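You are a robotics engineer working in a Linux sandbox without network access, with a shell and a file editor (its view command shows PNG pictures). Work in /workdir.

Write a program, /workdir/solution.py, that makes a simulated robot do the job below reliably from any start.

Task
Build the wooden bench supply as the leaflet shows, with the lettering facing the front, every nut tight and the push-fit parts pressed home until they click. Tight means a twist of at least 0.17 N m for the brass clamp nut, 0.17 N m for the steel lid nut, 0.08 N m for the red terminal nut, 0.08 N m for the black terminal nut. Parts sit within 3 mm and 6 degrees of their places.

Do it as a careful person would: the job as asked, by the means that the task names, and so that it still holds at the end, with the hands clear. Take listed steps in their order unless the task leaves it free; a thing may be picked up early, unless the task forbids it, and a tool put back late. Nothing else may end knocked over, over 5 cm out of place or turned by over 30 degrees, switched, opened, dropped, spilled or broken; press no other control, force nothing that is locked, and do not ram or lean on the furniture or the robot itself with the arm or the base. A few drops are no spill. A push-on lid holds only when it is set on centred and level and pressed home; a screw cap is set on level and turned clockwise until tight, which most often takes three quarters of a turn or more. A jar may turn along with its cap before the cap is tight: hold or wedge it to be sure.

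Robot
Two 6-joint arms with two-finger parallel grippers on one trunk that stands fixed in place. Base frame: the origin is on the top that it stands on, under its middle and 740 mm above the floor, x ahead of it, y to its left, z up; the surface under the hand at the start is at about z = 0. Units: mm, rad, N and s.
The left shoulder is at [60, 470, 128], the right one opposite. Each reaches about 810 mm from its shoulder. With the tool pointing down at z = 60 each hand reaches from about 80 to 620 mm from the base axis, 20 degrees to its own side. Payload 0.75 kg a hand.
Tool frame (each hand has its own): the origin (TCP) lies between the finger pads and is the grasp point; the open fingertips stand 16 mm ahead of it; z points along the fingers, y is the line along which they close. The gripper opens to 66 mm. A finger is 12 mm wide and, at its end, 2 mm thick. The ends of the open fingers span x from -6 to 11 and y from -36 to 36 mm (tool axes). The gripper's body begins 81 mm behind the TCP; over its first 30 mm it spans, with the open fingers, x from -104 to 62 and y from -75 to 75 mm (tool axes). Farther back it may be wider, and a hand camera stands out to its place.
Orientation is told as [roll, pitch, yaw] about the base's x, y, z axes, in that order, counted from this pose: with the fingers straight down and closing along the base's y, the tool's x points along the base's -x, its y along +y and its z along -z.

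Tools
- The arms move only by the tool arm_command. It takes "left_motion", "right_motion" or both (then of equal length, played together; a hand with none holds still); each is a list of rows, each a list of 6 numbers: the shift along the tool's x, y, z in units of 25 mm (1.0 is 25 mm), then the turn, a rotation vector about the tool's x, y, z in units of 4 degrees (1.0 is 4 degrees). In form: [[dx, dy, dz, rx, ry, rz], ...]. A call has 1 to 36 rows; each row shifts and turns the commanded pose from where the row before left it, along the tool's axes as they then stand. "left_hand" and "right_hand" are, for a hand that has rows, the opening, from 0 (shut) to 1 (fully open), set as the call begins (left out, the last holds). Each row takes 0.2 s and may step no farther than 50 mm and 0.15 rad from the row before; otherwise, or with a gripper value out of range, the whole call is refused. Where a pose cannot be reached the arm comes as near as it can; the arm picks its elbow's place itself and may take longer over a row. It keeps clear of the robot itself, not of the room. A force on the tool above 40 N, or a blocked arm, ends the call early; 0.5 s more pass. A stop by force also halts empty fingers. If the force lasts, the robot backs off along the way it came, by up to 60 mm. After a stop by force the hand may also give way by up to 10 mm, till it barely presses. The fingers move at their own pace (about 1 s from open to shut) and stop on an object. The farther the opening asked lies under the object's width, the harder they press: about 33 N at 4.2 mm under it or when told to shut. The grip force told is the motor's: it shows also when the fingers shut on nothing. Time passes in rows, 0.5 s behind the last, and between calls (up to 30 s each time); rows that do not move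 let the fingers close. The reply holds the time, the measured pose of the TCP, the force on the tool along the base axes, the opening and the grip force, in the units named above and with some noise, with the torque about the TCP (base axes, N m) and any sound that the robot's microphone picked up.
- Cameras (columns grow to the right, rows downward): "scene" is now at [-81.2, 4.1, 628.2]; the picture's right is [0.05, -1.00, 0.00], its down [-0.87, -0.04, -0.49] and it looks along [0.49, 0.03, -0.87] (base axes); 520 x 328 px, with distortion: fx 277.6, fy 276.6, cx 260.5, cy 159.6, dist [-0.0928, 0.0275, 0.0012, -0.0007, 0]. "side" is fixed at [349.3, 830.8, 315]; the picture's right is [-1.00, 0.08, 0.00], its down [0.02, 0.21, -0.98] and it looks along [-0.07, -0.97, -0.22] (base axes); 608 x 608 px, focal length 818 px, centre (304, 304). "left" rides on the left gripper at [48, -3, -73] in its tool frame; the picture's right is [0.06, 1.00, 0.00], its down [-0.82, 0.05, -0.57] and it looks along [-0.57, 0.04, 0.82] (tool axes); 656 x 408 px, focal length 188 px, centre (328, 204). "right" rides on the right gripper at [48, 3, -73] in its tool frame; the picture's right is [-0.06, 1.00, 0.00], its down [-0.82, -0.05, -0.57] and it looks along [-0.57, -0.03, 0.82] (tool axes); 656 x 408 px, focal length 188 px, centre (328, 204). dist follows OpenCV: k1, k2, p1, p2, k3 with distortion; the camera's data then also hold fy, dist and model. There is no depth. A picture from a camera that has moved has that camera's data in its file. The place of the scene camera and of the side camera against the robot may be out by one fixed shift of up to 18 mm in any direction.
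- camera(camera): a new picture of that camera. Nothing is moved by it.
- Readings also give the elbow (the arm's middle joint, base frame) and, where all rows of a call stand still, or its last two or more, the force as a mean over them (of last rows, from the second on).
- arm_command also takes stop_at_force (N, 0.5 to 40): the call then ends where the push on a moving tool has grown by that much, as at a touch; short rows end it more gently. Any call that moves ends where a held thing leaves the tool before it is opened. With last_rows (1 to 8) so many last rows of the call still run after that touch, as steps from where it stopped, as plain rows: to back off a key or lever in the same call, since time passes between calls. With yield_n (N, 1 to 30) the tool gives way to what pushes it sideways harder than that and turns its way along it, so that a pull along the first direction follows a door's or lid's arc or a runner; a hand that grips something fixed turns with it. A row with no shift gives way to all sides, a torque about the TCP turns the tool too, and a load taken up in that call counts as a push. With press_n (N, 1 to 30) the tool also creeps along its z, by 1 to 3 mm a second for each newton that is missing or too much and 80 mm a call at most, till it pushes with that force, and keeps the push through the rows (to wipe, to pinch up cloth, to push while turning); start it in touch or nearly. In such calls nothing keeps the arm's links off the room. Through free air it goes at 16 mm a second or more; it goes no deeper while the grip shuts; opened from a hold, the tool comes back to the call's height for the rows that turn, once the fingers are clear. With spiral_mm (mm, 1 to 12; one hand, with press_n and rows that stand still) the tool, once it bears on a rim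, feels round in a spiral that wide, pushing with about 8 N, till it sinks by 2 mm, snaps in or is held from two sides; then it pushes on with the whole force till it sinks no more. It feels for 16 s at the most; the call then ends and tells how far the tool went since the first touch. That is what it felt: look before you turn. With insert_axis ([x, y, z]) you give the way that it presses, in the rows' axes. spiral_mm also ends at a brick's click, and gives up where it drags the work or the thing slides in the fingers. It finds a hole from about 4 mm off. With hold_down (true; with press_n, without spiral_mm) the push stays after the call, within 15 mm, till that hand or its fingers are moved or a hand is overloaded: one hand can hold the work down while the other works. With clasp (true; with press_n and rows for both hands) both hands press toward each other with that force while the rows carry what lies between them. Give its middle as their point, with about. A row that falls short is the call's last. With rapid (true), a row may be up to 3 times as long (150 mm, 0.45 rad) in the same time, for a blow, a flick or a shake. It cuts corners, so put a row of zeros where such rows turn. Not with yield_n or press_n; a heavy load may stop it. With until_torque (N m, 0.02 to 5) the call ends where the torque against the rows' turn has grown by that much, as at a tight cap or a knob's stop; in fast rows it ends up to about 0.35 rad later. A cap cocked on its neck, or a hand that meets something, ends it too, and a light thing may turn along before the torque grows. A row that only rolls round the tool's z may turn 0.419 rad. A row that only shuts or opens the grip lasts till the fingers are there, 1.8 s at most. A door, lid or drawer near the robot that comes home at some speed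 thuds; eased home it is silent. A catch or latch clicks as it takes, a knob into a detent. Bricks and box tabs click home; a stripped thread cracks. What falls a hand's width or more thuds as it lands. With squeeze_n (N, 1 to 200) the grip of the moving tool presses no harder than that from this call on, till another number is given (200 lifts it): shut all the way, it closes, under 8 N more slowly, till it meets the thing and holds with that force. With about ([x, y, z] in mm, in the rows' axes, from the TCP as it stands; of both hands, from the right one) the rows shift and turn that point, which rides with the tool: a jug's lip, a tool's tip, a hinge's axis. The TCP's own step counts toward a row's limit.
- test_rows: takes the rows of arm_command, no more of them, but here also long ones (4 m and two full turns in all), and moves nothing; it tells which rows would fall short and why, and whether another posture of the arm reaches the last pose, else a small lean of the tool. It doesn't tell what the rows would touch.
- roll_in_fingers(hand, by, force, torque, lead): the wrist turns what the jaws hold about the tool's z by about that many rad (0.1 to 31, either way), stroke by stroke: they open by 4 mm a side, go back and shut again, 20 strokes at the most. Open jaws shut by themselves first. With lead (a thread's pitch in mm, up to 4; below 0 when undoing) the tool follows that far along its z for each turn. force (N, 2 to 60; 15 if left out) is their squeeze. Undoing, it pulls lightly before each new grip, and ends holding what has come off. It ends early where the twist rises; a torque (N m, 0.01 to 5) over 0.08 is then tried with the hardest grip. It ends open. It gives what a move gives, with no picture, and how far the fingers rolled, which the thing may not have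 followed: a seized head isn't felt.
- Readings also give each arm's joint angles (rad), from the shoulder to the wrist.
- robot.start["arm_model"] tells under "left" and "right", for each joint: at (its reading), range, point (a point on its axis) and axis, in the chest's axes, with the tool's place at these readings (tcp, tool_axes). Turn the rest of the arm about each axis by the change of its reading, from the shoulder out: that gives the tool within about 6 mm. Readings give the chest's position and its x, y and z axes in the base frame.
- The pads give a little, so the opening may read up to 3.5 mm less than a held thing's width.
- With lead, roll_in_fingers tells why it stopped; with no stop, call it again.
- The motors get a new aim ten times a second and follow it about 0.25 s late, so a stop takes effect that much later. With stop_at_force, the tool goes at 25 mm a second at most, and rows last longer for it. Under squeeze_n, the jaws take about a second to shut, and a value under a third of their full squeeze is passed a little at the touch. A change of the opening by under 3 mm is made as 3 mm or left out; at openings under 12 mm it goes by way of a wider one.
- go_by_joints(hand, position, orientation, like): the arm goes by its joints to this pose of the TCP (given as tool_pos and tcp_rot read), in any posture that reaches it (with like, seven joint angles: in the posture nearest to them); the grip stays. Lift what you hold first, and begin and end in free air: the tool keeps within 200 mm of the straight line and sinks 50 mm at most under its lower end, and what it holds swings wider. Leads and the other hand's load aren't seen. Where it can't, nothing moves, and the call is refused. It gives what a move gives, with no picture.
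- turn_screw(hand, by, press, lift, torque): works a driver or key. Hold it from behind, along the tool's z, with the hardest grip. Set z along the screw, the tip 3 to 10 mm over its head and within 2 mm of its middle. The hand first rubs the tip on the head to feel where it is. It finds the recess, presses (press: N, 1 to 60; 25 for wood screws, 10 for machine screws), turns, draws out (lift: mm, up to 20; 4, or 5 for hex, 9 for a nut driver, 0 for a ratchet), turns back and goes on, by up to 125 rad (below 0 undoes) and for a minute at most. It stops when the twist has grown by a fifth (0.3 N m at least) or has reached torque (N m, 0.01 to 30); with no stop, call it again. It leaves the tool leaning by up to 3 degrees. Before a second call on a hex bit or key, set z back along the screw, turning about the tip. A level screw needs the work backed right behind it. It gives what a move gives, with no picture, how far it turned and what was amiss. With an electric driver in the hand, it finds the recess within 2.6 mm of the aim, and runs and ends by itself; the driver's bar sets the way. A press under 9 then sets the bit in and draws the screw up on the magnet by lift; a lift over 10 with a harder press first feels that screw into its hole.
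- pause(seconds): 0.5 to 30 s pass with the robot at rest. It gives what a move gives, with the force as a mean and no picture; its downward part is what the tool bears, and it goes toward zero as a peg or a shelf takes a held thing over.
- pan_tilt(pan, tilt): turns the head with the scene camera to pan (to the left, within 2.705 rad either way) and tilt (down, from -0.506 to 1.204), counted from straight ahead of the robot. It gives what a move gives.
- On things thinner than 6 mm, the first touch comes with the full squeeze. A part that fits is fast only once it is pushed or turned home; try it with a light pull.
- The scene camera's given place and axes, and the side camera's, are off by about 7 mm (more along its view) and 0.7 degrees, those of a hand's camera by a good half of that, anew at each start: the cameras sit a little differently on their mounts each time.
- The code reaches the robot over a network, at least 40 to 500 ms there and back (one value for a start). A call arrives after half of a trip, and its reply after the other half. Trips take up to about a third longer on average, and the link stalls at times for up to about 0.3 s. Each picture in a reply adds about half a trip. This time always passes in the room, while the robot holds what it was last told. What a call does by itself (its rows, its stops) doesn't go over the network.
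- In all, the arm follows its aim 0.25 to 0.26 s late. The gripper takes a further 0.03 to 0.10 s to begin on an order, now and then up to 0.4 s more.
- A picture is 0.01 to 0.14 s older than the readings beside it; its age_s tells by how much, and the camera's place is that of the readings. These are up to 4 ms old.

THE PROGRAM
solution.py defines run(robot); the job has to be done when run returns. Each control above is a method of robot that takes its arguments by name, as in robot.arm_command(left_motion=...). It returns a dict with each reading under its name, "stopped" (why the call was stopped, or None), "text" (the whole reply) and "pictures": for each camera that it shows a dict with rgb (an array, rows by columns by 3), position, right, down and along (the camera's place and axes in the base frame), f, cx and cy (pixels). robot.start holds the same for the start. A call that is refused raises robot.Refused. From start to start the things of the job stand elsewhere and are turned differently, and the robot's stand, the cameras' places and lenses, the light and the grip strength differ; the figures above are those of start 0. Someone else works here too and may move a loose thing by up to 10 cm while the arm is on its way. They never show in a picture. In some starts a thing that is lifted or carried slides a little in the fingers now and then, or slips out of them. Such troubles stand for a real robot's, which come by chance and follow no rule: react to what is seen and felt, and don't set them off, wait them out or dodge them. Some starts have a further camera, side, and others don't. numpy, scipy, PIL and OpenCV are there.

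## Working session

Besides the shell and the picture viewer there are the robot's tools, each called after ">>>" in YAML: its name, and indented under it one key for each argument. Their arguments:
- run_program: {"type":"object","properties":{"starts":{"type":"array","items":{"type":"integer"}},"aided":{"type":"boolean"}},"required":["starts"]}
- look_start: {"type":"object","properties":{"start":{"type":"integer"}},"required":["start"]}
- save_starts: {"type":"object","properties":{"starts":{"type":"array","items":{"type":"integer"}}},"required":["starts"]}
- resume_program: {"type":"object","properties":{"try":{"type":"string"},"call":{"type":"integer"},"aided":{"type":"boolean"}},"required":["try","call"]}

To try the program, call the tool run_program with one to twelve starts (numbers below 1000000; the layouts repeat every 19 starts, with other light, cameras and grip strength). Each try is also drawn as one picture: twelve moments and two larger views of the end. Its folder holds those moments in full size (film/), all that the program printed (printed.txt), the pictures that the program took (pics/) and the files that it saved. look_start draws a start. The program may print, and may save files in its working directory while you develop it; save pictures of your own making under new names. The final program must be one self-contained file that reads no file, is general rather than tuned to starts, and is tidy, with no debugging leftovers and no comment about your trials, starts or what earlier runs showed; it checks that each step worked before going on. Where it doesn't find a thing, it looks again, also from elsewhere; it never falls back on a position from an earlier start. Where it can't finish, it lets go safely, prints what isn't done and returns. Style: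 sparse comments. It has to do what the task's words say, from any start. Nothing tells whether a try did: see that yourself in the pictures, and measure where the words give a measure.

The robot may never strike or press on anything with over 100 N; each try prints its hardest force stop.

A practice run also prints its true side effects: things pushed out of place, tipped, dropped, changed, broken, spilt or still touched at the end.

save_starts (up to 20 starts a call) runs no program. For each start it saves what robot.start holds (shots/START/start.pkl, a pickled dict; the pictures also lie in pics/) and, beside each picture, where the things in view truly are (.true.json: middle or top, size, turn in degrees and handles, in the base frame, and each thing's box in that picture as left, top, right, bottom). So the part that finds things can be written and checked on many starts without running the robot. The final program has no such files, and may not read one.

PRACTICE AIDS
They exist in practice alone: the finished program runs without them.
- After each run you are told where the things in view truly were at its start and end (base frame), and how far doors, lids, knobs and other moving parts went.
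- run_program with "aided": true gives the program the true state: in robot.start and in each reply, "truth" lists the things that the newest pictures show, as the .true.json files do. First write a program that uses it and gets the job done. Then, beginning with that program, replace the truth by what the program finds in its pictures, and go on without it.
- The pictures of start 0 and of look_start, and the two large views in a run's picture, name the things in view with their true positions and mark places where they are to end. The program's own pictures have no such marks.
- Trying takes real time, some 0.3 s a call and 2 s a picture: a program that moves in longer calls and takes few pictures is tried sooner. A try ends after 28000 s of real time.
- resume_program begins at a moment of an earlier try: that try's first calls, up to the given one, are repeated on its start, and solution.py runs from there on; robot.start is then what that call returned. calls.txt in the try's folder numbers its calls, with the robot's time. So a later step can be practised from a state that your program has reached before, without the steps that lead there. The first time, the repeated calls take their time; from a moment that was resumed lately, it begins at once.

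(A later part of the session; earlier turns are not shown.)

```bash
cd /workdir; cat src/a_base.py src/b_kin.py src/c_shape.py
```

```text
"""Builds the wooden bench supply with two arms, guided by the hand cameras."""
import functools
import itertools

import cv2
import numpy as np
from scipy.optimize import least_squares
from scipy.spatial.transform import Rotation

DEG = np.pi / 180
X, Y, Z = np.eye(3)
DOWN = np.diag([-1.0, 1.0, -1.0])
norm = np.linalg.norm


def unit(v):
    return np.asarray(v, float) / max(norm(v), 1e-9)


def rot(v):
    return cv2.Rodrigues(np.asarray(v, float))[0]


def rotvec(R):
    return Rotation.from_matrix(R[:3, :3]).as_rotvec()


def frame(p=(0, 0, 0), R=None):
    T = np.eye(4)
    T[:3, 3] = p
    if R is not None:
        T[:3, :3] = R[:3, :3]
    return T


def spin(axis, degrees):
    return frame(R=rot(np.asarray(axis, float) * degrees * DEG))


def shift(x=0.0, y=0.0, z=0.0):
    return frame((x, y, z))


def inv(T):
    return frame(-T[:3, :3].T @ T[:3, 3], T[:3, :3].T)


def apply(T, points):
    return np.asarray(points, float) @ T[:3, :3].T + T[:3, 3]


def nudge(T, d):
    """Shifts and turns a pose about its own origin, in the outer frame's axes."""
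    return frame(T[:3, 3] + d[:3], rot(d[3:]) @ T[:3, :3])


def gap6(A, B):
    """The nudge that takes pose A to pose B."""
    return np.r_[B[:3, 3] - A[:3, 3], rotvec(B[:3, :3] @ A[:3, :3].T)]


def raised(T, mm):
    return shift(z=mm) @ T


def wrap(a, period=360.0):
    return (a + period / 2) % period - period / 2


def heading(v):
    return np.arctan2(v[1], v[0]) / DEG


def tilt_of(v, axis=Z):
    return np.arccos(np.clip(unit(v) @ unit(axis), -1, 1)) / DEG


def lean(a, b):
    """The least rotation that takes direction a to direction b."""
    return rot(unit(np.cross(a, b)) * tilt_of(a, b) * DEG)
# ---------------------------------------------------------------- arm geometry

SIDE = {'left': -1, 'right': 1}
UPPER, CRANK, FORE, HAND = 305.94, 0.1974, 300.0, 199.8
JOINT_LOW = np.array([-3.05, -1.81, 0.035, -3.05, -1.83, -3.05])
JOINT_HIGH = np.array([3.05, 1.22, 3.10, 3.05, 2.199, 3.05])
STRETCHED = 0.6


def shoulder(hand):
    return np.array([60.0, -470.0 * SIDE[hand], 128.0])


def links(hand, q):
    """The frames behind each of the six joints; the last one is the tool's."""
    s = SIDE[hand]
    waist = frame(shoulder(hand), rot(Z * s * q[0]))
    upper = waist @ frame(R=rot(Y * q[1]))
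    elbow = upper @ frame(UPPER * np.array([np.sin(CRANK), 0, np.cos(CRANK)]), rot(Y * q[2]))
    fore = elbow @ frame(Z * FORE, rot(Z * s * q[3]))
    wrist = fore @ frame(R=rot(Y * q[4]))
    return waist, upper, elbow, fore, wrist, wrist @ frame(Z * HAND, rot(Z * s * q[5]))


def forward(hand, q):
    return links(hand, q)[-1]


def joints(hand, T):
    """Joint angles of the elbow-up posture for a tool pose, or None beyond the arm's length."""
    s = SIDE[hand]
    w = T[:3, 3] - HAND * T[:3, 2] - shoulder(hand)
    d = norm(w)
    if not 60 < d < UPPER + FORE - 0.5:
        return None
    turn = np.arctan2(w[1], w[0])
    upper = np.arctan2(np.hypot(w[0], w[1]), w[2]) - np.arccos((UPPER ** 2 + d ** 2 - FORE ** 2) / (2 * UPPER * d))
    fore = upper + np.arccos((d ** 2 - UPPER ** 2 - FORE ** 2) / (2 * UPPER * FORE))
    W = (rot(Z * turn) @ rot(Y * fore)).T @ T[:3, :3]
    return np.array([s * turn, upper - CRANK, fore - upper + CRANK, s * np.arctan2(W[1, 2], W[0, 2]),
                     np.arccos(np.clip(W[2, 2], -1, 1)), s * np.arctan2(W[2, 1], -W[2, 0])])


def slack(hand, T):
    """How far a tool pose is from the arm's limits, in rad; below 0 it is out of reach."""
    q = joints(hand, T)
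    if q is None:
        return -1.0
    return min((q - JOINT_LOW).min(), (JOINT_HIGH - q).min(), q[2] - STRETCHED, q[4] - 0.25, 1.7 - abs(q[3]))


def jacobian(hand, q):
    """How each joint shifts and turns the tool."""
    frames = links(hand, q)
    axes = np.array([T[:3, k] for T, k in zip(frames, (2, 1, 1, 2, 1, 2))])
    axes[[0, 3, 5]] *= SIDE[hand]
    return np.c_[np.cross(axes, frames[-1][:3, 3] - np.array([T[:3, 3] for T in frames])), axes].T


def tool(p, yaw=0.0, pitch=0.0, roll=0.0):
    """A tool pose counted from fingers down, with the camera on the side away from the yaw."""
    return frame(p, rot(Z * yaw * DEG) @ rot(Y * pitch * DEG) @ rot(X * roll * DEG) @ DOWN)


def within_reach(hand, T):
    """Leans the tool outward about its point until the arm can hold it there."""
    out = unit(np.cross(T[:3, 3] - shoulder(hand), Z))
    for degrees in range(0, 60, 2):
        leaned = frame(T[:3, 3], rot(out * degrees * DEG) @ T[:3, :3])
        q = joints(hand, leaned)
        if q is not None and q[2] > STRETCHED and q[4] < JOINT_HIGH[4] - 0.03:
            break
    return leaned
# ---------------------------------------------------------------- solid shapes

FILM = 0.004


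class Solid:
    """A convex prism between two matching outlines; a decal is one of no thickness."""

    def __init__(self, low, high, colour, smooth=False, decal=False, weight=1.0):
        self.low, self.high = np.array(low, float), np.array(high, float)
        self.colour, self.smooth, self.decal, self.weight = colour, smooth, decal, weight

    def moved(self, T):
        return Solid(apply(T, self.low), apply(T, self.high), self.colour, self.smooth, self.decal, self.weight)


def prism(outline, z0, z1, colour, top=None, **kind):
    top = outline if top is None else top
    return Solid(np.c_[outline, np.full(len(outline), z0)], np.c_[top, np.full(len(top), z1)], colour, **kind)


def rectangle(x0, x1, y0, y1):
    return [(x0, y0), (x1, y0), (x1, y1), (x0, y1)]


def circle(x, y, r, n=20):
    a = np.arange(n) * 2 * np.pi / n
    return np.c_[np.cos(a), np.sin(a)] * r * (1 + 3.3 / n ** 2) + (x, y)


def box(x0, x1, y0, y1, z0, z1, colour, **kind):
    return prism(rectangle(x0, x1, y0, y1), z0, z1, colour, **kind)


def rod(x, y, r, z0, z1, colour, top=None, n=20, **kind):
    return prism(circle(x, y, r, n), z0, z1, colour, circle(x, y, top or r, n), smooth=True, **kind)


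def decal(outline, z, colour, layer=1, **kind):
    return prism(outline, z - FILM, z + layer * FILM, colour, decal=True, **kind)


class Shape:
    """A union of solids that rays can be cast at. A matt one shows no edges within one colour."""

    def __init__(self, solids, matt=False):
        self.solids, self.matt = solids, matt
        planes, edges, self.first = [], [], []
        for s in solids:
            n, k = len(s.low), len(planes)
            middle = (s.low.mean(0) + s.high.mean(0)) / 2
            up = np.cross(s.high - s.high.mean(0), np.roll(s.high, -1, 0) - s.high.mean(0)).sum(0)
            sides = np.cross(np.roll(s.high, -1, 0) - s.low, s.high - np.roll(s.low, -1, 0))
            down = np.cross(s.low - s.low.mean(0), np.roll(s.low, -1, 0) - s.low.mean(0)).sum(0)
            for normal, point in zip([*sides, down, up], [*s.low, s.low[0], s.high[0]]):
                normal = unit(normal) * np.sign(normal @ (point - middle))
                planes.append([*normal, normal @ point, s.colour])
            self.first.append(k)
            for i in range(n):
                j = (i + 1) % n
                edges.append([*s.high[i], *s.high[j], k + (n + 1 if s.decal else i), k + n + 1, 0, s.weight])
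                if not s.decal:
                    edges.append([*s.low[i], *s.low[j], k + i, k + n, 0, s.weight])
                    edges.append([*s.low[j], *s.high[j], k + i, k + j, s.smooth, s.weight])
        planes, edges = np.array(planes), np.array(edges)
        self.wire = edges[edges[:, 8] == 0, :6].reshape(-1, 2, 3)
        edges = edges[edges[:, 9] > 0]
        self.normal, self.offset, self.colour = planes[:, :3], planes[:, 3], planes[:, 4].astype(int)
        self.ends = edges[:, :6].reshape(-1, 2, 3)
        self.faces, self.smooth, self.edge_weight = edges[:, 6:8].astype(int), edges[:, 8] > 0, edges[:, 9]
        self.last = self.first[1:] + [len(planes)]
        corners = [np.r_[s.low, s.high] for s in solids]
        self.corners = np.vstack(corners)
        self.middles = np.array([(c.min(0) + c.max(0)) / 2 for c in corners])
        self.radii = np.array([norm(c - m, axis=1).max() for c, m in zip(corners, self.middles)])
        self.middle = (self.corners.min(0) + self.corners.max(0)) / 2
        self.radius = norm(self.corners - self.middle, axis=1).max()

    def cast(self, origin, rays):
        """For each ray, how many ray lengths away the first face lies, and which face it is."""
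        depth, face = np.full(len(rays), np.inf), np.full(len(rays), -1)
        to = self.middles - origin
        along = to @ (rays / norm(rays, axis=1)[:, None]).T
        near = ((to ** 2).sum(1) - self.radii ** 2)[:, None] < along ** 2
        room = self.offset - self.normal @ origin
        for k in np.flatnonzero(near.any(1)):
            i, a, b = np.flatnonzero(near[k]), self.first[k], self.last[k]
            slope = self.normal[a:b] @ rays[i].T + 1e-12
            t = room[a:b, None] / slope
            entry = np.where(slope < 0, t, -np.inf)
            enter = entry.max(0)
            hit = (enter < np.where(slope > 0, t, np.inf).min(0)) & (enter > 0) & (enter < depth[i])
            depth[i[hit]], face[i[hit]] = enter[hit], a + entry[:, hit].argmax(0)
        return depth, face

    def distance(self, points, reach=25.0):
        """Each point's distance from the shape, up to reach; below 0 inside it."""
        out = np.full(len(points), reach)
        close = np.flatnonzero(norm(points - self.middle, axis=1) < self.radius + reach)
        near = norm(points[close] - self.middles[:, None], axis=2) < self.radii[:, None] + reach
        for k in np.flatnonzero(near.any(1)):
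            i, a, b = close[near[k]], self.first[k], self.last[k]
            out[i] = np.minimum(out[i], (points[i] @ self.normal[a:b].T - self.offset[a:b]).max(1))
        return out

    @functools.lru_cache(None)
    def skin(self, spacing):
        """Points along the shape's edges."""
        points = np.vstack([np.linspace(a, b, int(norm(b - a) / spacing) + 2) for a, b in self.wire])
        return points[np.unique(np.rint(points / spacing * 1.5), axis=0, return_index=True)[1]]
```

```bash
cd /workdir; cat src/d_view.py src/e_models.py
```

```text
# ---------------------------------------------------------------- pictures and pose fitting

class View:
    """A picture with its pinhole camera; pose takes camera axes to the world."""

    def __init__(self, picture, gains=1.0):
        rgb = np.ascontiguousarray(picture['rgb'])
        self.f, self.centre = float(picture['f']), np.array([picture['cx'], picture['cy']], float) - 0.5
        if np.any(picture.get('dist', 0)):
            K = np.array([[self.f, 0, self.centre[0]], [0, picture.get('fy', self.f), self.centre[1]], [0, 0, 1]])
            square = K.copy()
            square[1, 1] = self.f
            rgb = cv2.undistort(rgb, K, np.array(picture['dist'], float), None, square)
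        self.rgb = rgb.astype(np.float32) * np.float32(gains)
        u, _, vt = np.linalg.svd(np.c_[picture['right'], picture['down'], picture['along']])
        self.pose = frame(picture['position'], u @ vt)
        self.size = np.array(rgb.shape[1::-1])
        self.blind = np.zeros(rgb.shape[:2], np.uint8)

    def pixels(self, points):
        """Pixels of points given in camera axes."""
        return points[..., :2] / np.maximum(points[..., 2:], 1e-3) * self.f + self.centre

    def project(self, points):
        return self.pixels(apply(inv(self.pose), points))

    def rays(self, uv):
        uv = np.asarray(uv, float)
        return np.concatenate([(uv - self.centre) / self.f, np.ones_like(uv[..., :1])], -1)

    def on_level(self, uv, z=0.0):
        d = self.rays(uv) @ self.pose[:3, :3].T
        return self.pose[:3, 3] + d * (z - self.pose[2, 3]) / np.minimum(d[..., 2:], -1e-3)

    def sample(self, uv, image=None):
        uv = np.asarray(uv, np.float32)
        grid = uv.reshape(len(uv), -1, 2)
        image = self.rgb if image is None else image
        out = cv2.remap(image, grid, None, cv2.INTER_LINEAR, borderMode=cv2.BORDER_REPLICATE)
        return out.reshape(uv.shape[:-1] + image.shape[2:])

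    def hide(self, things):
        coarse = np.mgrid[2:self.size[1]:4, 2:self.size[0]:4][::-1]
        hit = cast_all(self, things, coarse.reshape(2, -1).T)[3].reshape(coarse.shape[1:]) >= 0
        hit = cv2.dilate(hit.astype(np.uint8), np.ones((3, 3)))
        self.blind = cv2.resize(hit, self.blind.shape[::-1], interpolation=cv2.INTER_NEAREST)

    def sees(self, uv):
        inside = np.all((uv > 1) & (uv < self.size - 2), -1)
        ij = np.clip(np.rint(uv), 0, self.size - 1).astype(int)
        return inside & (self.blind[ij[..., 1], ij[..., 0]] == 0)


@functools.lru_cache(None)
def colour_table():
    """For each material and colour, 0..1: how near the colour is to the material's range of looks."""
    seen = (np.mgrid[:56, :56, :56].reshape(3, -1).T * 5 + 2).astype(np.float32)
    table = []
    for looks in LOOKS:
        least = np.inf
        for a, b in zip(looks, looks[1:]):
            off = seen - a - np.clip((seen - a) @ (b - a) / ((b - a) @ (b - a)), 0, 1)[:, None] * (b - a)
            least = np.minimum(least, off.var(1) * 3 + 0.6 * off.mean(1) ** 2)
        table.append(1 / (1 + (least / (9 + 0.065 * norm(seen, axis=1)) ** 2) ** 2))
    return np.float32(table)


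def likeness(seen, material):
    return colour_table()[material, np.clip(seen / 5, 0, 55).astype(int) @ (56 * 56, 56, 1)]


def cast_all(view, things, uv):
    """Depth, colour, normal and index of the nearest of some (shape, pose) at each pixel."""
    n = len(uv)
    depth, colour, normal, which = np.full(n, np.inf), np.full(n, -1), np.zeros((n, 3)), np.full(n, -1)
    rays = view.rays(uv)
    for k, (shape, T) in enumerate(things):
        C = inv(T) @ view.pose
        d, face = shape.cast(C[:3, 3], rays @ C[:3, :3].T)
        hit = d < depth
        depth[hit], which[hit] = d[hit], k
        colour[hit], normal[hit] = shape.colour[face[hit]], shape.normal[face[hit]] @ T[:3, :3].T
    return depth, colour, normal, which


class Outline:
    """Points along those edges of a shape that a view should show, with the colours beside them."""

    def __init__(self, view, shape, T, others=(), spacing=2.5):
        self.view, self.strict = view, 0.8 * shape.matt
        C = inv(view.pose) @ T
        facing = (shape.normal @ inv(C)[:3, 3] > shape.offset)[shape.faces]
        ends = apply(C, shape.ends)
        edge = np.flatnonzero(np.where(shape.smooth, facing.sum(1) == 1, facing.any(1)) & (ends[..., 2].max(1) > 15))
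        length = norm(ends[edge, 1] - ends[edge, 0], axis=1) * view.f / np.maximum(ends[edge, :, 2].mean(1), 50)
        reach = np.cumsum(length)
        at = np.arange(spacing / 2, reach[-1] if len(reach) else 0, spacing)
        k = np.searchsorted(reach, at)
        self.edge, self.part = edge[k], (1 - (reach[k] - at) / length[k])[:, None]
        self.points = self.on(shape)
        q = apply(C, self.points)
        uv = view.pixels(q)
        tangent = view.pixels(q + 1e-3 * (ends[self.edge, 1] - ends[self.edge, 0])) - uv
        self.across = tangent[:, ::-1] * (1, -1) / (norm(tangent, axis=1)[:, None] + 1e-12)
        keep = view.sees(uv) & (q[:, 2] > 15)
        self.select(keep)
        uv, z = uv[keep], q[keep, 2]
        sides = cast_all(view, [(shape, T), *others], np.r_[uv - 0.06 * self.across, uv + 0.06 * self.across])
        depth, colour, normal, which = (v.reshape(2, len(uv), *v.shape[1:]) for v in sides)
        flush = (normal[0] * normal[1]).sum(1) > 0.8
        same = colour[0] == colour[1]
        joined = depth.max(0) < z + 1.0
        self.colours, self.known = colour.T, np.isfinite(depth).T
        self.weight = shape.edge_weight[self.edge] * np.where(same & self.known.all(1), 0.6, 1.0)
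        hidden = same & self.known.all(1) if shape.matt else flush & same & joined
        self.select((depth.min(0) > z - 0.8) & (which == 0).any(0) & ~hidden)

    def on(self, shape):
        return shape.ends[self.edge, 0] * (1 - self.part) + shape.ends[self.edge, 1] * self.part

    def select(self, keep):
        for name, value in list(vars(self).items()):
            if isinstance(value, np.ndarray):
                setattr(self, name, value[keep])

    def scan(self, T, span):
        """How much each place across each edge, within span pixels, looks like that edge."""
        view = self.view
        self.uv = view.project(apply(T, self.points))
        s = np.arange(-2 * span - 4, 2 * span + 5) / 2
        line = self.uv[:, None] + s[:, None] * self.across[:, None]
        along = (self.across[:, ::-1] * (1, -1))[:, None]
        seen = (view.sample(line - along) + view.sample(line) + view.sample(line + along)) / 3
        step = norm(seen[:, 4:-2] - seen[:, 2:-4], axis=2)
        before, after = seen[:, :-6], seen[:, 6:]
        fits = 1.0
        for k, (own, other) in enumerate(((before, after), (after, before))):
            colour, known = self.colours[:, k, None], self.known[:, k, None]
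            fits = fits * np.where(known, 0.15 + 0.85 * likeness(own, colour), 1.0)
            crossed = known & (self.colours[:, :1] != self.colours[:, 1:])
            fits = fits * np.where(crossed, 1 - 0.4 * np.clip(likeness(other, colour) - likeness(own, colour), 0, 1), 1)
            fits = fits * np.where(crossed, 1 - self.strict * likeness(other, colour), 1)
        a, b, c = step[:, :-2], step[:, 1:-1], step[:, 2:]
        peak = (b >= a) & (b > c) & view.sees(line[:, 4:-4])
        self.offsets = s[4:-4] + 0.25 * (a - c) / np.minimum(a - 2 * b + c, -1e-6) * peak
        b = b / (seen[:, 4:-4].mean(2) + 25)
        self.match = peak * fits[:, 1:-1] * b ** 2 / (b ** 2 + 0.09 ** 2) * (0.6 + 0.4 * b / ((b * peak).max(1)[:, None] + 1e-6))

    def pull(self, T, sigma):
        """Each point's distance to its likeliest edge, a weight, and the distance's change with the pose."""
        view = self.view
        world = apply(T, self.points)
        q = apply(inv(view.pose), world)
        moved = ((view.pixels(q) - self.uv) * self.across).sum(1)
        off = self.offsets - moved[:, None]
        vote = self.match * np.exp(-0.5 * (off / sigma) ** 2)
        total = vote.sum(1)
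        slope = np.c_[self.across, -(self.across * q[:, :2]).sum(1) / q[:, 2]] * (view.f / q[:, 2:])
        slope = slope @ view.pose[:3, :3].T
        self.support = vote.max(1)
        return (vote * off).sum(1) / (total + 1e-9), self.weight * total / (total + 0.15), \
            np.c_[slope, np.cross(world - T[:3, 3], slope)]


def belief(mm, degrees, axes=np.eye(3)):
    """A pose's precision matrix, from its spreads along and about some axes."""
    A = np.kron(np.eye(2), axes[:3, :3])
    return A @ np.diag(1 / np.r_[np.broadcast_to(mm, 3), np.broadcast_to(degrees, 3) * DEG] ** 2.0) @ A.T


class Fit:
    """The pose at which a shape's edges best match one or more views."""

    def __init__(self, shape, views, guess, prior, others=(), spans=(6, 3, 2), anchor=None, spacing=2.5):
        anchor = guess if anchor is None else anchor
        T, self.precision, self.score, self.count = guess, prior, 0.0, 0
        for span in spans:
            outlines = [Outline(v, shape, T, others, spacing) for v in views]
            self.outlines = outlines = [o for o in outlines if len(o.points) > 3]
            if not outlines:
                break
            for o in outlines:
                o.scan(T, span)
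            for sigma in np.geomspace(0.5 * span, max(0.2 * span, 0.5), 6):
                off, weight, J = (np.concatenate(v) for v in zip(*(o.pull(T, sigma) for o in outlines)))
                weight = weight / (1.0 + 0.3 * sigma ** 2)
                self.precision = J.T @ (J * weight[:, None]) + prior
                T = nudge(T, np.linalg.solve(self.precision, J.T @ (off * weight) + prior @ gap6(T, anchor)))
        for o in self.outlines:
            o.pull(T, 0.7)
            self.count += o.weight.sum()
            self.score += o.support @ o.weight
        self.score /= max(self.count, 10)
        self.pose = T
# ---------------------------------------------------------------- the kit, in mm and rgb

LOOKS = []


def material(*looks):
    """A material by its colours from shade to glare; a single colour stands for a matt one."""
    looks = np.float32(looks)
    LOOKS.append(looks if len(looks) > 1 else looks * np.float32([[0.45], [1], [1.45]]))
    return len(LOOKS) - 1


MAT, WOOD, PINE = material((120, 150, 130)), material((150, 98, 64)), material((185, 135, 88))
BLACK, FOAM, CREAM = material((15, 15, 16), (48, 48, 50), (75, 75, 80)), material((62, 62, 72)), material((200, 190, 165))
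WHITE = material((95, 90, 90), (205, 195, 195), (250, 250, 245))
STEEL = material((60, 80, 72), (60, 60, 66), (110, 105, 120), (170, 170, 180), (205, 235, 232), (250, 250, 250))
BRASS = material((60, 50, 22), (135, 100, 40), (200, 150, 55), (255, 210, 85), (228, 228, 130), (235, 235, 215))
COPPER = material((50, 35, 15), (110, 60, 25), (175, 95, 45), (240, 150, 85))
RED = material((85, 22, 20), (200, 48, 44), (250, 90, 80))
BLUE = material((22, 40, 85), (55, 95, 190), (100, 150, 245))
NAVY = material((20, 22, 45), (45, 48, 98), (90, 95, 150))
GREEN = material((14, 55, 32), (30, 115, 68), (70, 160, 110))
HOLE, DISPLAY = material((10, 10, 10), (60, 60, 50), (100, 90, 70)), material((35, 18, 20), (75, 35, 38), (130, 60, 60))
SIDES = (-1, 1)


@functools.lru_cache(None)
def fingers(gap):
    knee = rectangle(-18.0, 17.2, 4.7, 23.2)
    one = [prism(knee, -29, 16.5, BLACK, rectangle(-1.3, 8.9, 0, 0.9)),
           prism(rectangle(-27.2, 17, 7.3, 27), -54, -29, BLACK, knee),
           rod(15.5, -51.5, 13, -27.5, -6, BLACK, weight=0).moved(spin(X, 90)),
           box(-21, 20.5, 6, 27, -79, -54, BLACK, weight=0)]
    one = [s.moved(shift(y=gap / 2)) for s in one]
    return Shape(one + [s.moved(np.diag([1.0, -1, 1, 1])) for s in one], matt=True)


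@functools.lru_cache(None)
def gripper_body():
    s = [box(x, x + 11, -78, 78, -105, -79, BLACK) for x in range(-22, 22, 11)]
    s += [box(x, x + 14, -21, 21, -100, -72, BLACK) for x in range(22, 64, 14)]
    s += [box(x, x + 11, -35, 35, -140, -100, BLACK) for x in range(-110, 22, 11)]
    return Shape(s + [box(-25, 25, -30, 30, -215, -140, BLACK)])


def post(x, y, r, z0, z1, colour=STEEL, tip=1.0):
    return [rod(x, y, r, z0, z1 - 3 * tip, colour, n=12), rod(x, y, r, z1 - 3 * tip, z1, colour, top=r - tip, n=12)]


def case_solids():
    s = [box(-75, 75, -85, 85, 4, 12, WOOD), box(-60, 60, -70, 70, 0, 4, BLACK, weight=0), rod(0, 42, 27, 12, 13, BLACK, n=32),
         rod(0, 42, 7, 13, 30, WHITE), rod(0, 42, 2.6, 30, 57, STEEL, n=12)]
    for k in SIDES:
        s += [box(70 * k, 75 * k, -85, 85, 12, 72, WOOD), box(66 * k, 70 * k, -77.2, 77.2, 12, 72, WOOD),
              rod(54 * k, 62, 3.6, 12, 70.5, BRASS, n=12), *post(54 * k, 62, 2.5, 70.5, 92.3)]
        s += [box(66 * k, 70 * k, 80.8 * j, 85 * j, 12, 72, WOOD) for j in SIDES]
        s += [rod(46 * k, y, 3.5, 12, 21, WHITE, n=12) for y in (-24, -48)] + [rod(46 * k, 12 * k - 36, 1.6, 21, 27, STEEL, n=8, weight=0)]
    return s


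def lid_solids():
    s, x = [], -75
    for x0, x1, half in ((-58.1, -13.2, 13.1), (-2.1, 18.15, 6.1), (37.2, 50.5, 9.5)):
        s += [box(x, x0, -85, 85, -4, 0, WOOD), box(x0, x1, -85, -12 - half, -4, 0, WOOD), box(x0, x1, half - 12, 85, -4, 0, WOOD)]
        x = x1
    s += [box(x, 75, -85, 85, -4, 0, WOOD), box(-29.5, 29.5, 28.75, 40.25, 17, 27, PINE)]
    for k in SIDES:
        s += [decal(circle(54 * k, 62, 2.7, 12), 0, HOLE), box(20.4 * k, 29.5 * k, 29.5, 39.5, 0, 17, PINE)]
    for x, colour in ((-48, RED), (-8, BLACK)):
        s += [rod(x, -58, 8.7, 0, 3.8, colour), rod(x, -58, 2.3, -7, 13.5, BRASS, n=12)]
    return s + [rod(44, -58, 5, 0, 2, STEEL, n=12), rod(44, -58, 2.5, 2, 13.5, STEEL, n=12)]


def board_solids():
    a = np.linspace(-36, 36, 5) * DEG
    s = [box(-52, 52, -21, 21, -1.6, 0, GREEN), box(-4.8, 4.8, -18.7, -3.3, 0, 14, BLUE), box(-4.7, 4.7, 5.3, 16.8, 0, 4.9, BLACK),
         decal(np.r_[[(-22, 0)], np.c_[-22 - 15.3 * np.cos(a), 15.3 * np.sin(a)]], 0, WHITE)]
    s += [decal(circle(46 * k, 12 * k, 2.1, 10), 0, HOLE, weight=0.5) for k in SIDES]
    return s + [decal(circle(x, 0, 1, 8), 0, HOLE, 2, weight=0.5) for x in (-27, -17, 11, 37)]


def sink_solids():
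    s = [box(-16, 16, -4, 0, 0, 30, STEEL), box(-5, 5, -8.5, -4, 3, 17, BLACK, weight=0.3)]
    s += [box(7.6 * k - 0.8, 7.6 * k + 0.8, 0, 8.7, 0, 30, STEEL) for k in range(-2, 3)]
    return s + [rod(13 * k, 0, 0.8, -5, 0, STEEL, n=8) for k in SIDES]


def capacitor_solids():
    s = [rod(0, 0, 11, 0, 30, NAVY, n=24), decal(circle(0, 0, 8.6), 30, STEEL), box(-11.1, -10, -3, 3, 3.5, 29.5, WHITE)]
    return s + [rod(5 * k, 0, 0.8, -5, 0, STEEL, n=8) for k in SIDES]


def plug_solids(cap, body, colour):
    """A part that clicks into the lid; cap and body are half width, half depth and height."""
    (a, b, high), (c, d, low) = cap, body
    return [box(-a, a, -b, b, 0, high, colour), box(-c, c, -d, d, 1.2 - low, 0, BLACK),
            prism(rectangle(1.2 - c, c - 1.2, 1.2 - d, d - 1.2), -low, 1.2 - low, BLACK, rectangle(-c, c, -d, d))]


def switch_solids():
    rocker = np.array(rectangle(-6, 6, -9, 9))
    return plug_solids((8, 11, 7.8), (6.3, 9.5, 12), RED) + [Solid(np.c_[rocker, [7] * 4], np.c_[rocker, (8.2, 8.2, 12, 12)], RED)]


def voltmeter_solids():
    return plug_solids((24.3, 14.9, 8.7), (22.2, 13, 14), BLACK) + [
        decal(rectangle(-21, 21, -10, 10), 8.7, DISPLAY, weight=0.3), decal(rectangle(-21.1, 21.1, -14.1, -11.05), 8.7, WHITE)]


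def nut_solids(r, foot, height, colour):
    return [rod(0, 0, 0.55 * r, 0, foot, colour, weight=0), rod(0, 0, r, foot, height, colour), decal(circle(0, 0, 2.65, 12), height, HOLE)]


def transformer_solids():
    return [rod(0, 0, 25, 0, 3.3, COPPER, top=28.3, n=28), rod(0, 0, 28.3, 3.3, 25.9, COPPER, n=28),
            rod(0, 0, 28.3, 25.9, 30, COPPER, top=24.7, n=28), decal(circle(0, 0, 10.3), 30, HOLE, weight=0.7)]


def disc_solids():
    return [rod(0, 0, 21.6, 0, 2.2, STEEL, n=28), rod(0, 0, 9.6, 2.2, 4, STEEL, weight=0.5), decal(circle(0, 0, 3.1, 12), 4, HOLE)]


def rack_solids():
    s = [box(-57.3, 57.3, -179, 60, 0, 6, PINE), box(-57, 2, -238, -179, 0, 6, PINE), box(-47.7, 47.7, -146.6, -122.7, 6, 16, FOAM),
         rod(-28, -209, 10, 6, 16, PINE, weight=0)]
    for k in SIDES:
        s += [box(27 * k, 36 * k, -76.6, -43, 6, 18, PINE)] + [box(-42.5, 42.5, y + 1.7 * k, y + 9 * k, 6, 22, PINE) for y in (0, 45)]
    return s


def stand_solids():
    """The robot's own camera post and arm bases."""
    mast = Solid(np.c_[circle(0, 0, 24), [110] * 20], np.c_[circle(-170, 0, 24), [620] * 20], BLACK)
    return [mast, rod(0, 0, 50, 0, 45, BLACK), rod(0, 0, 36, 45, 110, BLACK),
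            *(rod(60, 470 * k, r, 0, z, BLACK) for k in SIDES for r, z in ((108, 14), (75, 170)))]
```

```bash
cd /workdir; cat src/f_find.py src/g_arm.py src/h_calib.py
```

```text
# ---------------------------------------------------------------- searching from above

AREA = (-30, 700, -560, 560)


class Mosaic:
    """Views blended into one picture of a level plane; rows run along x, columns along y."""

    def __init__(self, views, level, area=AREA, step=2.0):
        self.corner, self.step = np.array([area[0], area[2]], float), step
        x, y = np.mgrid[area[0]:area[1]:step, area[2]:area[3]:step]
        points = np.dstack([x, y, np.full_like(x, level)]).astype(np.float32)
        total, weights = np.zeros_like(points), np.full(x.shape, 1e-12, np.float32)
        for view in views:
            q = (points - view.pose[:3, 3].astype(np.float32)) @ view.pose[:3, :3].astype(np.float32)
            uv = view.pixels(q)
            height = view.pose[2, 3] - level
            weight = (height ** 2 / (q ** 2).sum(-1)) ** 8 * (200 / height) ** 4 * view.sees(uv)
            total += view.sample(uv) * weight[..., None]
            weights += weight
        self.rgb, self.seen = total / weights[..., None], weights > 1e-7
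        self.maps = {}

    def like(self, colour):
        if colour not in self.maps:
            self.maps[colour] = np.where(self.seen, likeness(self.rgb, colour), 0.3).astype(np.float32)
        return self.maps[colour]

    def search(self, shape, rest, yaws, count=3):
        """The best (score, pose) for a shape that lies in the pose rest, shifted and turned."""
        n = int(shape.radius / self.step) + 5
        grid = np.mgrid[-n:n + 1, -n:n + 1].reshape(2, -1).T * self.step
        best, turn = np.full(self.seen.shape, -np.inf, np.float32), np.zeros(self.seen.shape)
        for yaw in yaws:
            T = inv(spin(Z, yaw) @ rest)
            face = shape.cast(apply(T, (0, 0, 3000)), np.c_[grid, np.full(len(grid), -3000)] @ T[:3, :3].T)[1]
            face = face.reshape(2 * n + 1, -1)
            inside = face >= 0
            rim = cv2.dilate(inside.astype(np.uint8), np.ones((7, 7))) > cv2.dilate(inside.astype(np.uint8), np.ones((3, 3)))
            score, total = 0.0, 0.0
            for colour in np.unique(shape.colour[face[inside]]):
                mask = inside & (shape.colour[face] == colour)
                share = mask.sum() / inside.sum()
                kernel = mask / mask.sum() * share ** 0.5 - rim / rim.sum() * share ** 0.5 * 0.7
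                score = score + cv2.filter2D(self.like(colour), -1, kernel.astype(np.float32))
                total += share ** 0.5
            turn[score / total > best] = yaw
            best = np.maximum(best, score / total)
        found = []
        for _ in range(count):
            i, j = np.unravel_index(best.argmax(), best.shape)
            found.append((float(best[i, j]), shift(*(self.corner + self.step * np.array([i, j]))) @ spin(Z, turn[i, j]) @ rest))
            cv2.circle(best, (int(j), int(i)), max(n // 3, 4), -np.inf, -1)
        return found


def white_balance(views):
    """Channel gains that give the mat its usual colour."""
    mosaic = Mosaic(views, 0, step=6.0)
    rgb = mosaic.rgb[mosaic.seen]
    green = (rgb[:, 1] > 1.05 * rgb[:, 0]) & (rgb[:, 1] > 0.97 * rgb[:, 2]) & (rgb.min(1) > 50)
    return np.float32(LOOKS[MAT][1] / np.median(rgb[green], 0) if green.sum() > 50 else (1, 1, 1))
# ---------------------------------------------------------------- driving an arm

FRICTION = np.array([4.0, 12.0, 4.0, 2.0, 1.5, 3.0]) / 1000
STIFFNESS = 230000.0


class Trouble(Exception):
    """A step did not work out."""


class Link:
    """The robot and its newest readings."""

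    def __init__(self, robot):
        self.robot, self.reply, self.clicks = robot, robot.start, 0

    def call(self, control, **arguments):
        try:
            self.reply = getattr(self.robot, control)(**arguments)
        except self.robot.Refused as error:
            raise Trouble(f'{control} was refused: {error}')
        self.clicks += 'click' in self.reply['text']
        return self.reply

    def picture(self, camera):
        return self.robot.camera(camera=camera)['pictures'][camera]


class Arm:
    """One arm. Its poses are true ones: the readings plus the calibrated joint offsets."""

    def __init__(self, link, hand):
        self.link, self.hand = link, hand
        self.offsets, self.mount, self.gains = np.zeros(6), np.eye(4), np.ones(3)
        self.camera = inv(self.read_pose()) @ View(link.reply['pictures'][hand]).pose
        self.aim, self.held, self.width = self.reading(), None, 0.0

    def get(self, name):
        return np.array(self.link.reply[f'{self.hand}_{name}'])

    def read_pose(self):
        return frame(self.get('tool_pos'), Rotation.from_euler('xyz', self.get('tcp_rot')).as_matrix() @ DOWN)

    def reading(self):
        q = joints(self.hand, self.read_pose())
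        return np.delete(self.get('joint angles'), 2) if q is None else q

    @property
    def q(self):
        return self.reading() + self.offsets

    @property
    def pose(self):
        return forward(self.hand, self.q)

    @property
    def gap(self):
        return self.width if self.held else float(self.get('finger_gap'))

    def solve(self, T):
        if slack(self.hand, T) < -0.2:
            raise Trouble(f'the {self.hand} arm cannot reach {T[:3, 3].round()}')
        return joints(self.hand, T)

    def play(self, aims, **options):
        """Sends the motors through some joint aims, one row each; tells whether nothing stopped them."""
        aims = np.clip(aims, JOINT_LOW + 0.01, JOINT_HIGH - 0.01)
        aims = [q for a, b in zip([self.aim, *aims], aims) for q in self.leg(a, b, 48.0, 0.145)]
        for k in range(0, len(aims), 36):
            chain = [self.aim, *aims[k:k + 36]]
            poses = [forward(self.hand, q) for q in chain]
            steps = [inv(A) @ B for A, B in zip(poses, poses[1:])]
            rows = [[*(D[:3, 3] / 25), *(rotvec(D) / (4 * DEG))] for D in steps]
            reply = self.link.call('arm_command', **{f'{self.hand}_motion': np.array(rows).tolist()}, **options)
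            self.aim = chain[-1]
            if reply['stopped']:
                self.aim = self.reading()
                return False
        return True

    def follow(self, path, free=True, **options):
        """Takes the joints along a path, with each aim ahead by the joint's friction."""
        last, lead, aims = self.q, self.aim - self.reading(), []
        way = np.zeros(6)
        for q in path:
            moves = np.abs(q - last) > 0.0005 + 0.1 * FRICTION
            way, last = np.where(moves, np.sign(q - last), way), np.where(moves, q, last)
            aims.append(last - self.offsets + np.where(way == 0, lead, way * FRICTION))
        done = self.play(aims + aims[-1:], **options)
        if done and free:
            lead = self.aim - self.reading()
            self.aim -= np.where(way == 0, lead - np.clip(lead, -FRICTION, FRICTION), 0.8 * (lead - way * FRICTION))
        return done

    def leg(self, start, goal, mm, rad):
        """Joint angles from start to goal, in steps that shift and turn the tool by no more than this."""
        count, excess = 1, 1.0
        while excess >= 1:
            count = int(np.ceil(count * excess))
            path = np.linspace(start, goal, count + 1)
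            frames = [forward(self.hand, q) for q in path]
            steps = np.array([gap6(A, B) for A, B in zip(frames, frames[1:])])
            excess = max(norm(steps[:, :3], axis=1).max() / mm, norm(steps[:, 3:], axis=1).max() / rad,
                         np.abs(path[1] - path[0]).max() / (1.2 * rad)) + 1e-6
        return list(path[1:])

    def joint_path(self, poses, pace):
        goals = [self.solve(T) for T in poses]
        return [q for a, b in zip([self.q, *goals], goals) for q in self.leg(a, b, pace, 0.12)]

    def move(self, *poses, pace=36.0, **options):
        """Goes through some poses, resting at each so that no corner is cut."""
        goals, path = [self.solve(T) for T in poses], []
        for a, b in zip([self.q, *goals], goals):
            path += [a, a][:len(path)] + self.leg(a, b, pace, 0.12)
        return self.follow(path, **options)

    def line(self, T, pace=8.0, **options):
        start = self.pose
        way = gap6(start, T)
        count = int(max(norm(way[:3]) / pace, norm(way[3:]) / 0.1)) + 1
        return self.follow([self.solve(nudge(start, way * (k + 1) / count)) for k in range(count)], **options)

    def fine_step(self, T, point):
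        """The step of the shoulder and the wrist that brings a point of the tool and its heading to pose T."""
        spot, q, which = shift(*point), self.q, [1, 3, 4, 5]
        for _ in range(2):
            here, J = forward(self.hand, q), jacobian(self.hand, q)[:, which]
            J = np.r_[J[:3] + np.cross(J[3:].T, here[:3, :3] @ point).T, J[5:]]
            q[which] += np.linalg.solve(J, gap6(here @ spot, T @ spot)[[0, 1, 2, 5]])
        return q - self.q, -1 / J[2, 0]

    def close_in(self, T, point=(0, 0, 12), above=0.0, within=0.4, tries=6):
        """Comes down to some height over a pose, on the arc along which the shoulder alone reaches it."""
        q = self.solve(T)
        per_mm = self.fine_step(T, point)[1] * np.eye(6)[1]
        for _ in range(3):
            self.follow(self.leg(self.q, q - per_mm * (above + 5), 4.0, 0.1))
            if np.abs(self.fine_step(T, point)[0][3:5]).max() < 0.015:
                break
        for k in range(tries):
            step = self.fine_step(T, point)[0] - per_mm * above
            aside, high = 215 * norm(step[3:5]), step[1] / per_mm[1]
            if aside < within * (1 + 0.1 * k) and -1.2 < high < 0.8:
                break
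            step[1] *= not -1.2 < high < 0.8
            self.follow([self.q + step])
        return 215 * norm(self.fine_step(T, point)[0][3:5])

    def dip(self, mm, newtons=0.0, wiggle=0.0, gap=None):
        """Lowers the tool by the shoulder alone, and on by what makes it push, while the wrist circles by some mm."""
        J = jacobian(self.hand, self.q)
        lever = -J[2, 1]
        step = np.eye(6)[1] * (mm / lever + newtons * lever / STIFFNESS)
        path = [self.q + step * k for k in np.linspace(0, 1, min(int(abs(step[1] * lever) / 2), 6) + 2)[1:]]
        for k in range(1, 28 * (wiggle > 0)):
            aside = wiggle * min(k / 14, 1, (27 - k) / 3) * np.array([np.cos(k * 0.9), np.sin(k * 0.9)])
            path.append(self.q + step + np.r_[0, 0, 0, np.linalg.solve(J[:2, 3:5], aside), 0])
        if gap is None:
            return self.follow(path, free=False)
        return self.follow([self.q] + path, free=False, **{f'{self.hand}_hand': gap / 66})

    def relax(self):
        """Takes back whatever the motors push with."""
        self.play([self.reading() + np.clip(self.aim - self.reading(), -0.3 * FRICTION, 0.3 * FRICTION)] * 2)

    def roll(self, to, pace=0.4, gap=None, **options):
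        """Sets the grip, then turns the last joint alone to a clockwise angle; tells whether nothing stopped it."""
        way = to - SIDE[self.hand] * self.aim[5]
        count = min(int(abs(way) / pace) + 1, 34)
        rows = [[0, 0, 0, 0, 0, way / count / (4 * DEG)]] * count
        if gap is not None:
            rows, options[f'{self.hand}_hand'] = [[0] * 6] * 2 + rows, gap / 66
        stopped = self.link.call('arm_command', **{f'{self.hand}_motion': rows}, **options)['stopped']
        self.aim = self.reading() if stopped else np.r_[self.aim[:5], SIDE[self.hand] * to]
        return not stopped

    @property
    def rolled(self):
        return SIDE[self.hand] * self.reading()[5]

    @property
    def twist(self):
        """The clockwise torque that the last joint gives."""
        return -self.get('wrist_torque') @ self.read_pose()[:3, 2]

    def grip(self, gap, **options):
        self.play([self.aim], **{f'{self.hand}_hand': float(np.clip(gap / 66, 0, 1))}, **options)
        return float(self.get('finger_gap'))

    def look(self):
        view = View(self.link.picture(self.hand), self.gains)
        view.arm, view.gap = self, round(self.gap * 2) / 2
        view.reading = joints(self.hand, view.pose @ inv(self.camera))
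        return self.locate(view)

    def locate(self, view):
        """Places a view by the present calibration and marks the fingers in it."""
        view.tool = forward(self.hand, view.reading + self.offsets)
        view.pose = view.tool @ self.mount @ self.camera
        view.hide([(fingers(view.gap), view.tool)])
        return view
# ---------------------------------------------------------------- calibration

CASE_VIEWS = [(280, 25, 0, 0), (230, 15, 0, -70), (275, 35, 20, -110), (260, 40, -20, -40), (215, 10, 0, 20),
              (260, 45, 15, 50), (240, 15, -20, 100), (250, 25, 20, 130), (230, 30, -15, 0)]


def eye_pose(hand, target, distance, outward, sideways, turn):
    """A tool pose whose camera sees a point just beyond the fingertips."""
    sight = unit([-0.35, 0, 0.94])
    R = rot(Z * heading(target - shoulder(hand)) * DEG) @ rot(-Y * outward * DEG) @ rot(X * SIDE[hand] * sideways * DEG)
    R = R @ rot(Z * SIDE[hand] * turn * DEG) @ DOWN @ lean(sight, Z)
    return within_reach(hand, frame(target - R @ (sight * distance + (48, 0, -73)), R))


def whiten(precision, mm, degrees):
    """Weights for a fitted pose's error, allowing for what the fit does not model."""
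    return np.linalg.cholesky(np.linalg.inv(4 * np.linalg.inv(precision) + np.linalg.inv(belief(mm, degrees)))).T


class Calibration:
    """Finds an arm's joint offsets and its camera's mount from views of its fingers and of the case."""

    SPREAD = np.array([0.025, 0.01, 0.01, 0.05, 0.035, 0.06, 4, 4, 4, 0.006, 0.006, 0.006])

    def __init__(self, arms, shape, pose):
        self.arms, self.shape = arms, shape
        self.x = np.r_[np.zeros(12 * len(arms)), pose[:2, 3], heading(pose[:3, 0])]
        self.first = self.x.copy()
        self.fingers, self.sightings = [], []

    @property
    def case(self):
        return shift(*self.x[-3:-1]) @ spin(Z, self.x[-1])

    def errors(self, x):
        case, each = shift(*x[-3:-1]) @ spin(Z, x[-1]), x[:-3].reshape(-1, 12)
        mounts = [nudge(np.eye(4), v[6:]) for v in each]
        out = [(x - self.first) / np.r_[np.tile(self.SPREAD, len(each)), 30, 30, 3]]
        out += [W @ gap6(np.eye(4), mounts[k] @ T) for k, T, W in self.fingers]
        out += [W @ gap6(case, forward(self.arms[k].hand, q + each[k, :6]) @ mounts[k] @ T) for k, q, T, W in self.sightings]
        return np.concatenate(out)

    def solve(self):
        scale = np.r_[np.tile(self.SPREAD, len(self.arms)), 5, 5, 1]
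        self.x = least_squares(self.errors, self.x, loss='soft_l1', x_scale=scale, ftol=1e-4).x
        for arm, v in zip(self.arms, self.x[:-3].reshape(-1, 12)):
            arm.offsets, arm.mount = v[:6], nudge(np.eye(4), v[6:])

    def see_fingers(self, arm):
        fits = []
        for gap in (12, 38, 66):
            arm.grip(gap)
            view = arm.look()
            view.pose, view.blind = arm.camera, 0 * view.blind
            tries = [Fit(fingers(view.gap), [view], shift(*d), belief(4, 0.5), spans=(12, 6, 3, 2), anchor=np.eye(4))
                     for d in (0 * Z, 5 * X, -5 * X, 5 * Y, -5 * Y)]
            fits += [f for f in [max(tries, key=lambda f: f.score)] if f.score > 0.6]
        if fits:
            precision = sum(f.precision for f in fits)
            mean = np.linalg.solve(precision, sum(f.precision @ gap6(np.eye(4), f.pose) for f in fits))
            self.fingers.append((self.arms.index(arm), nudge(np.eye(4), mean), whiten(precision, 0.5, 0.2)))
            self.solve()

    def see_case(self, view):
        fit = Fit(self.shape, [view], self.case, belief(15, 5), spans=(8, 4, 2))
        if fit.score < 0.45:
            x, y, yaw = self.x[-3:]
            mosaic = Mosaic([view], 20, (x - 190, x + 190, y - 190, y + 190), 3.0)
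            guess = mosaic.search(self.shape, np.eye(4), yaw + np.arange(-16, 17, 4), 1)[0][1]
            tries = [Fit(self.shape, [view], guess @ shift(z=dz), belief(15, 5), spans=(12, 8, 4, 2)) for dz in (0, -12, 12)]
            fit = max(fit, *tries, key=lambda f: f.score)
        if fit.score > 0.38:
            seen = view.arm.camera @ inv(view.pose) @ fit.pose
            self.sightings.append((self.arms.index(view.arm), view.reading, seen, whiten(fit.precision, 0.5, 0.15)))
            self.solve()

    def sound(self):
        """Whether enough views of each arm agree."""
        misfit = np.abs(self.errors(self.x)[len(self.x) + 6 * len(self.fingers):]).reshape(-1, 6).max(1, initial=0)
        good = [s[0] for s, e in zip(self.sightings, misfit) if e < 4]
        return all(good.count(k) >= 6 for k in range(len(self.arms)))


def home(hand):
    return tool((200, -SIDE[hand] * 390, 230), SIDE[hand] * 40)


def calibrate(link, arms, shape):
    """Calibrates both arms; returns the case's pose and the views that were taken."""
    for arm in arms:
        arm.move(home(arm.hand))
        arm.gains = arm.gains * white_balance([arm.look()])
    for tilt in (1.0, 0.85, 1.15):
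        link.call('pan_tilt', pan=0.0, tilt=tilt)
        scene = View(link.picture('scene'))
        scene.rgb *= white_balance([scene])
        guesses = Mosaic([scene], 20, step=4.0).search(shape, np.eye(4), range(0, 360, 8), 4)
        fit = max((Fit(shape, [scene], T, belief(10, (1, 1, 5)), spans=(5, 3, 2), spacing=1.5) for _, T in guesses),
                  key=lambda f: f.score)
        if fit.score < 0.25:
            continue
        calibration, views = Calibration(arms, shape, fit.pose), []
        for arm in arms:
            calibration.see_fingers(arm)
            for place in CASE_VIEWS:
                T = eye_pose(arm.hand, apply(calibration.case, (0, 0, 30)), *place)
                if slack(arm.hand, T) > 0:
                    arm.move(T)
                    views.append(arm.look())
                    calibration.see_case(views[-1])
            arm.move(home(arm.hand))
        if calibration.sound():
            return calibration.case, [view.arm.locate(view) for view in views]
    raise Trouble('the case was not found')
```

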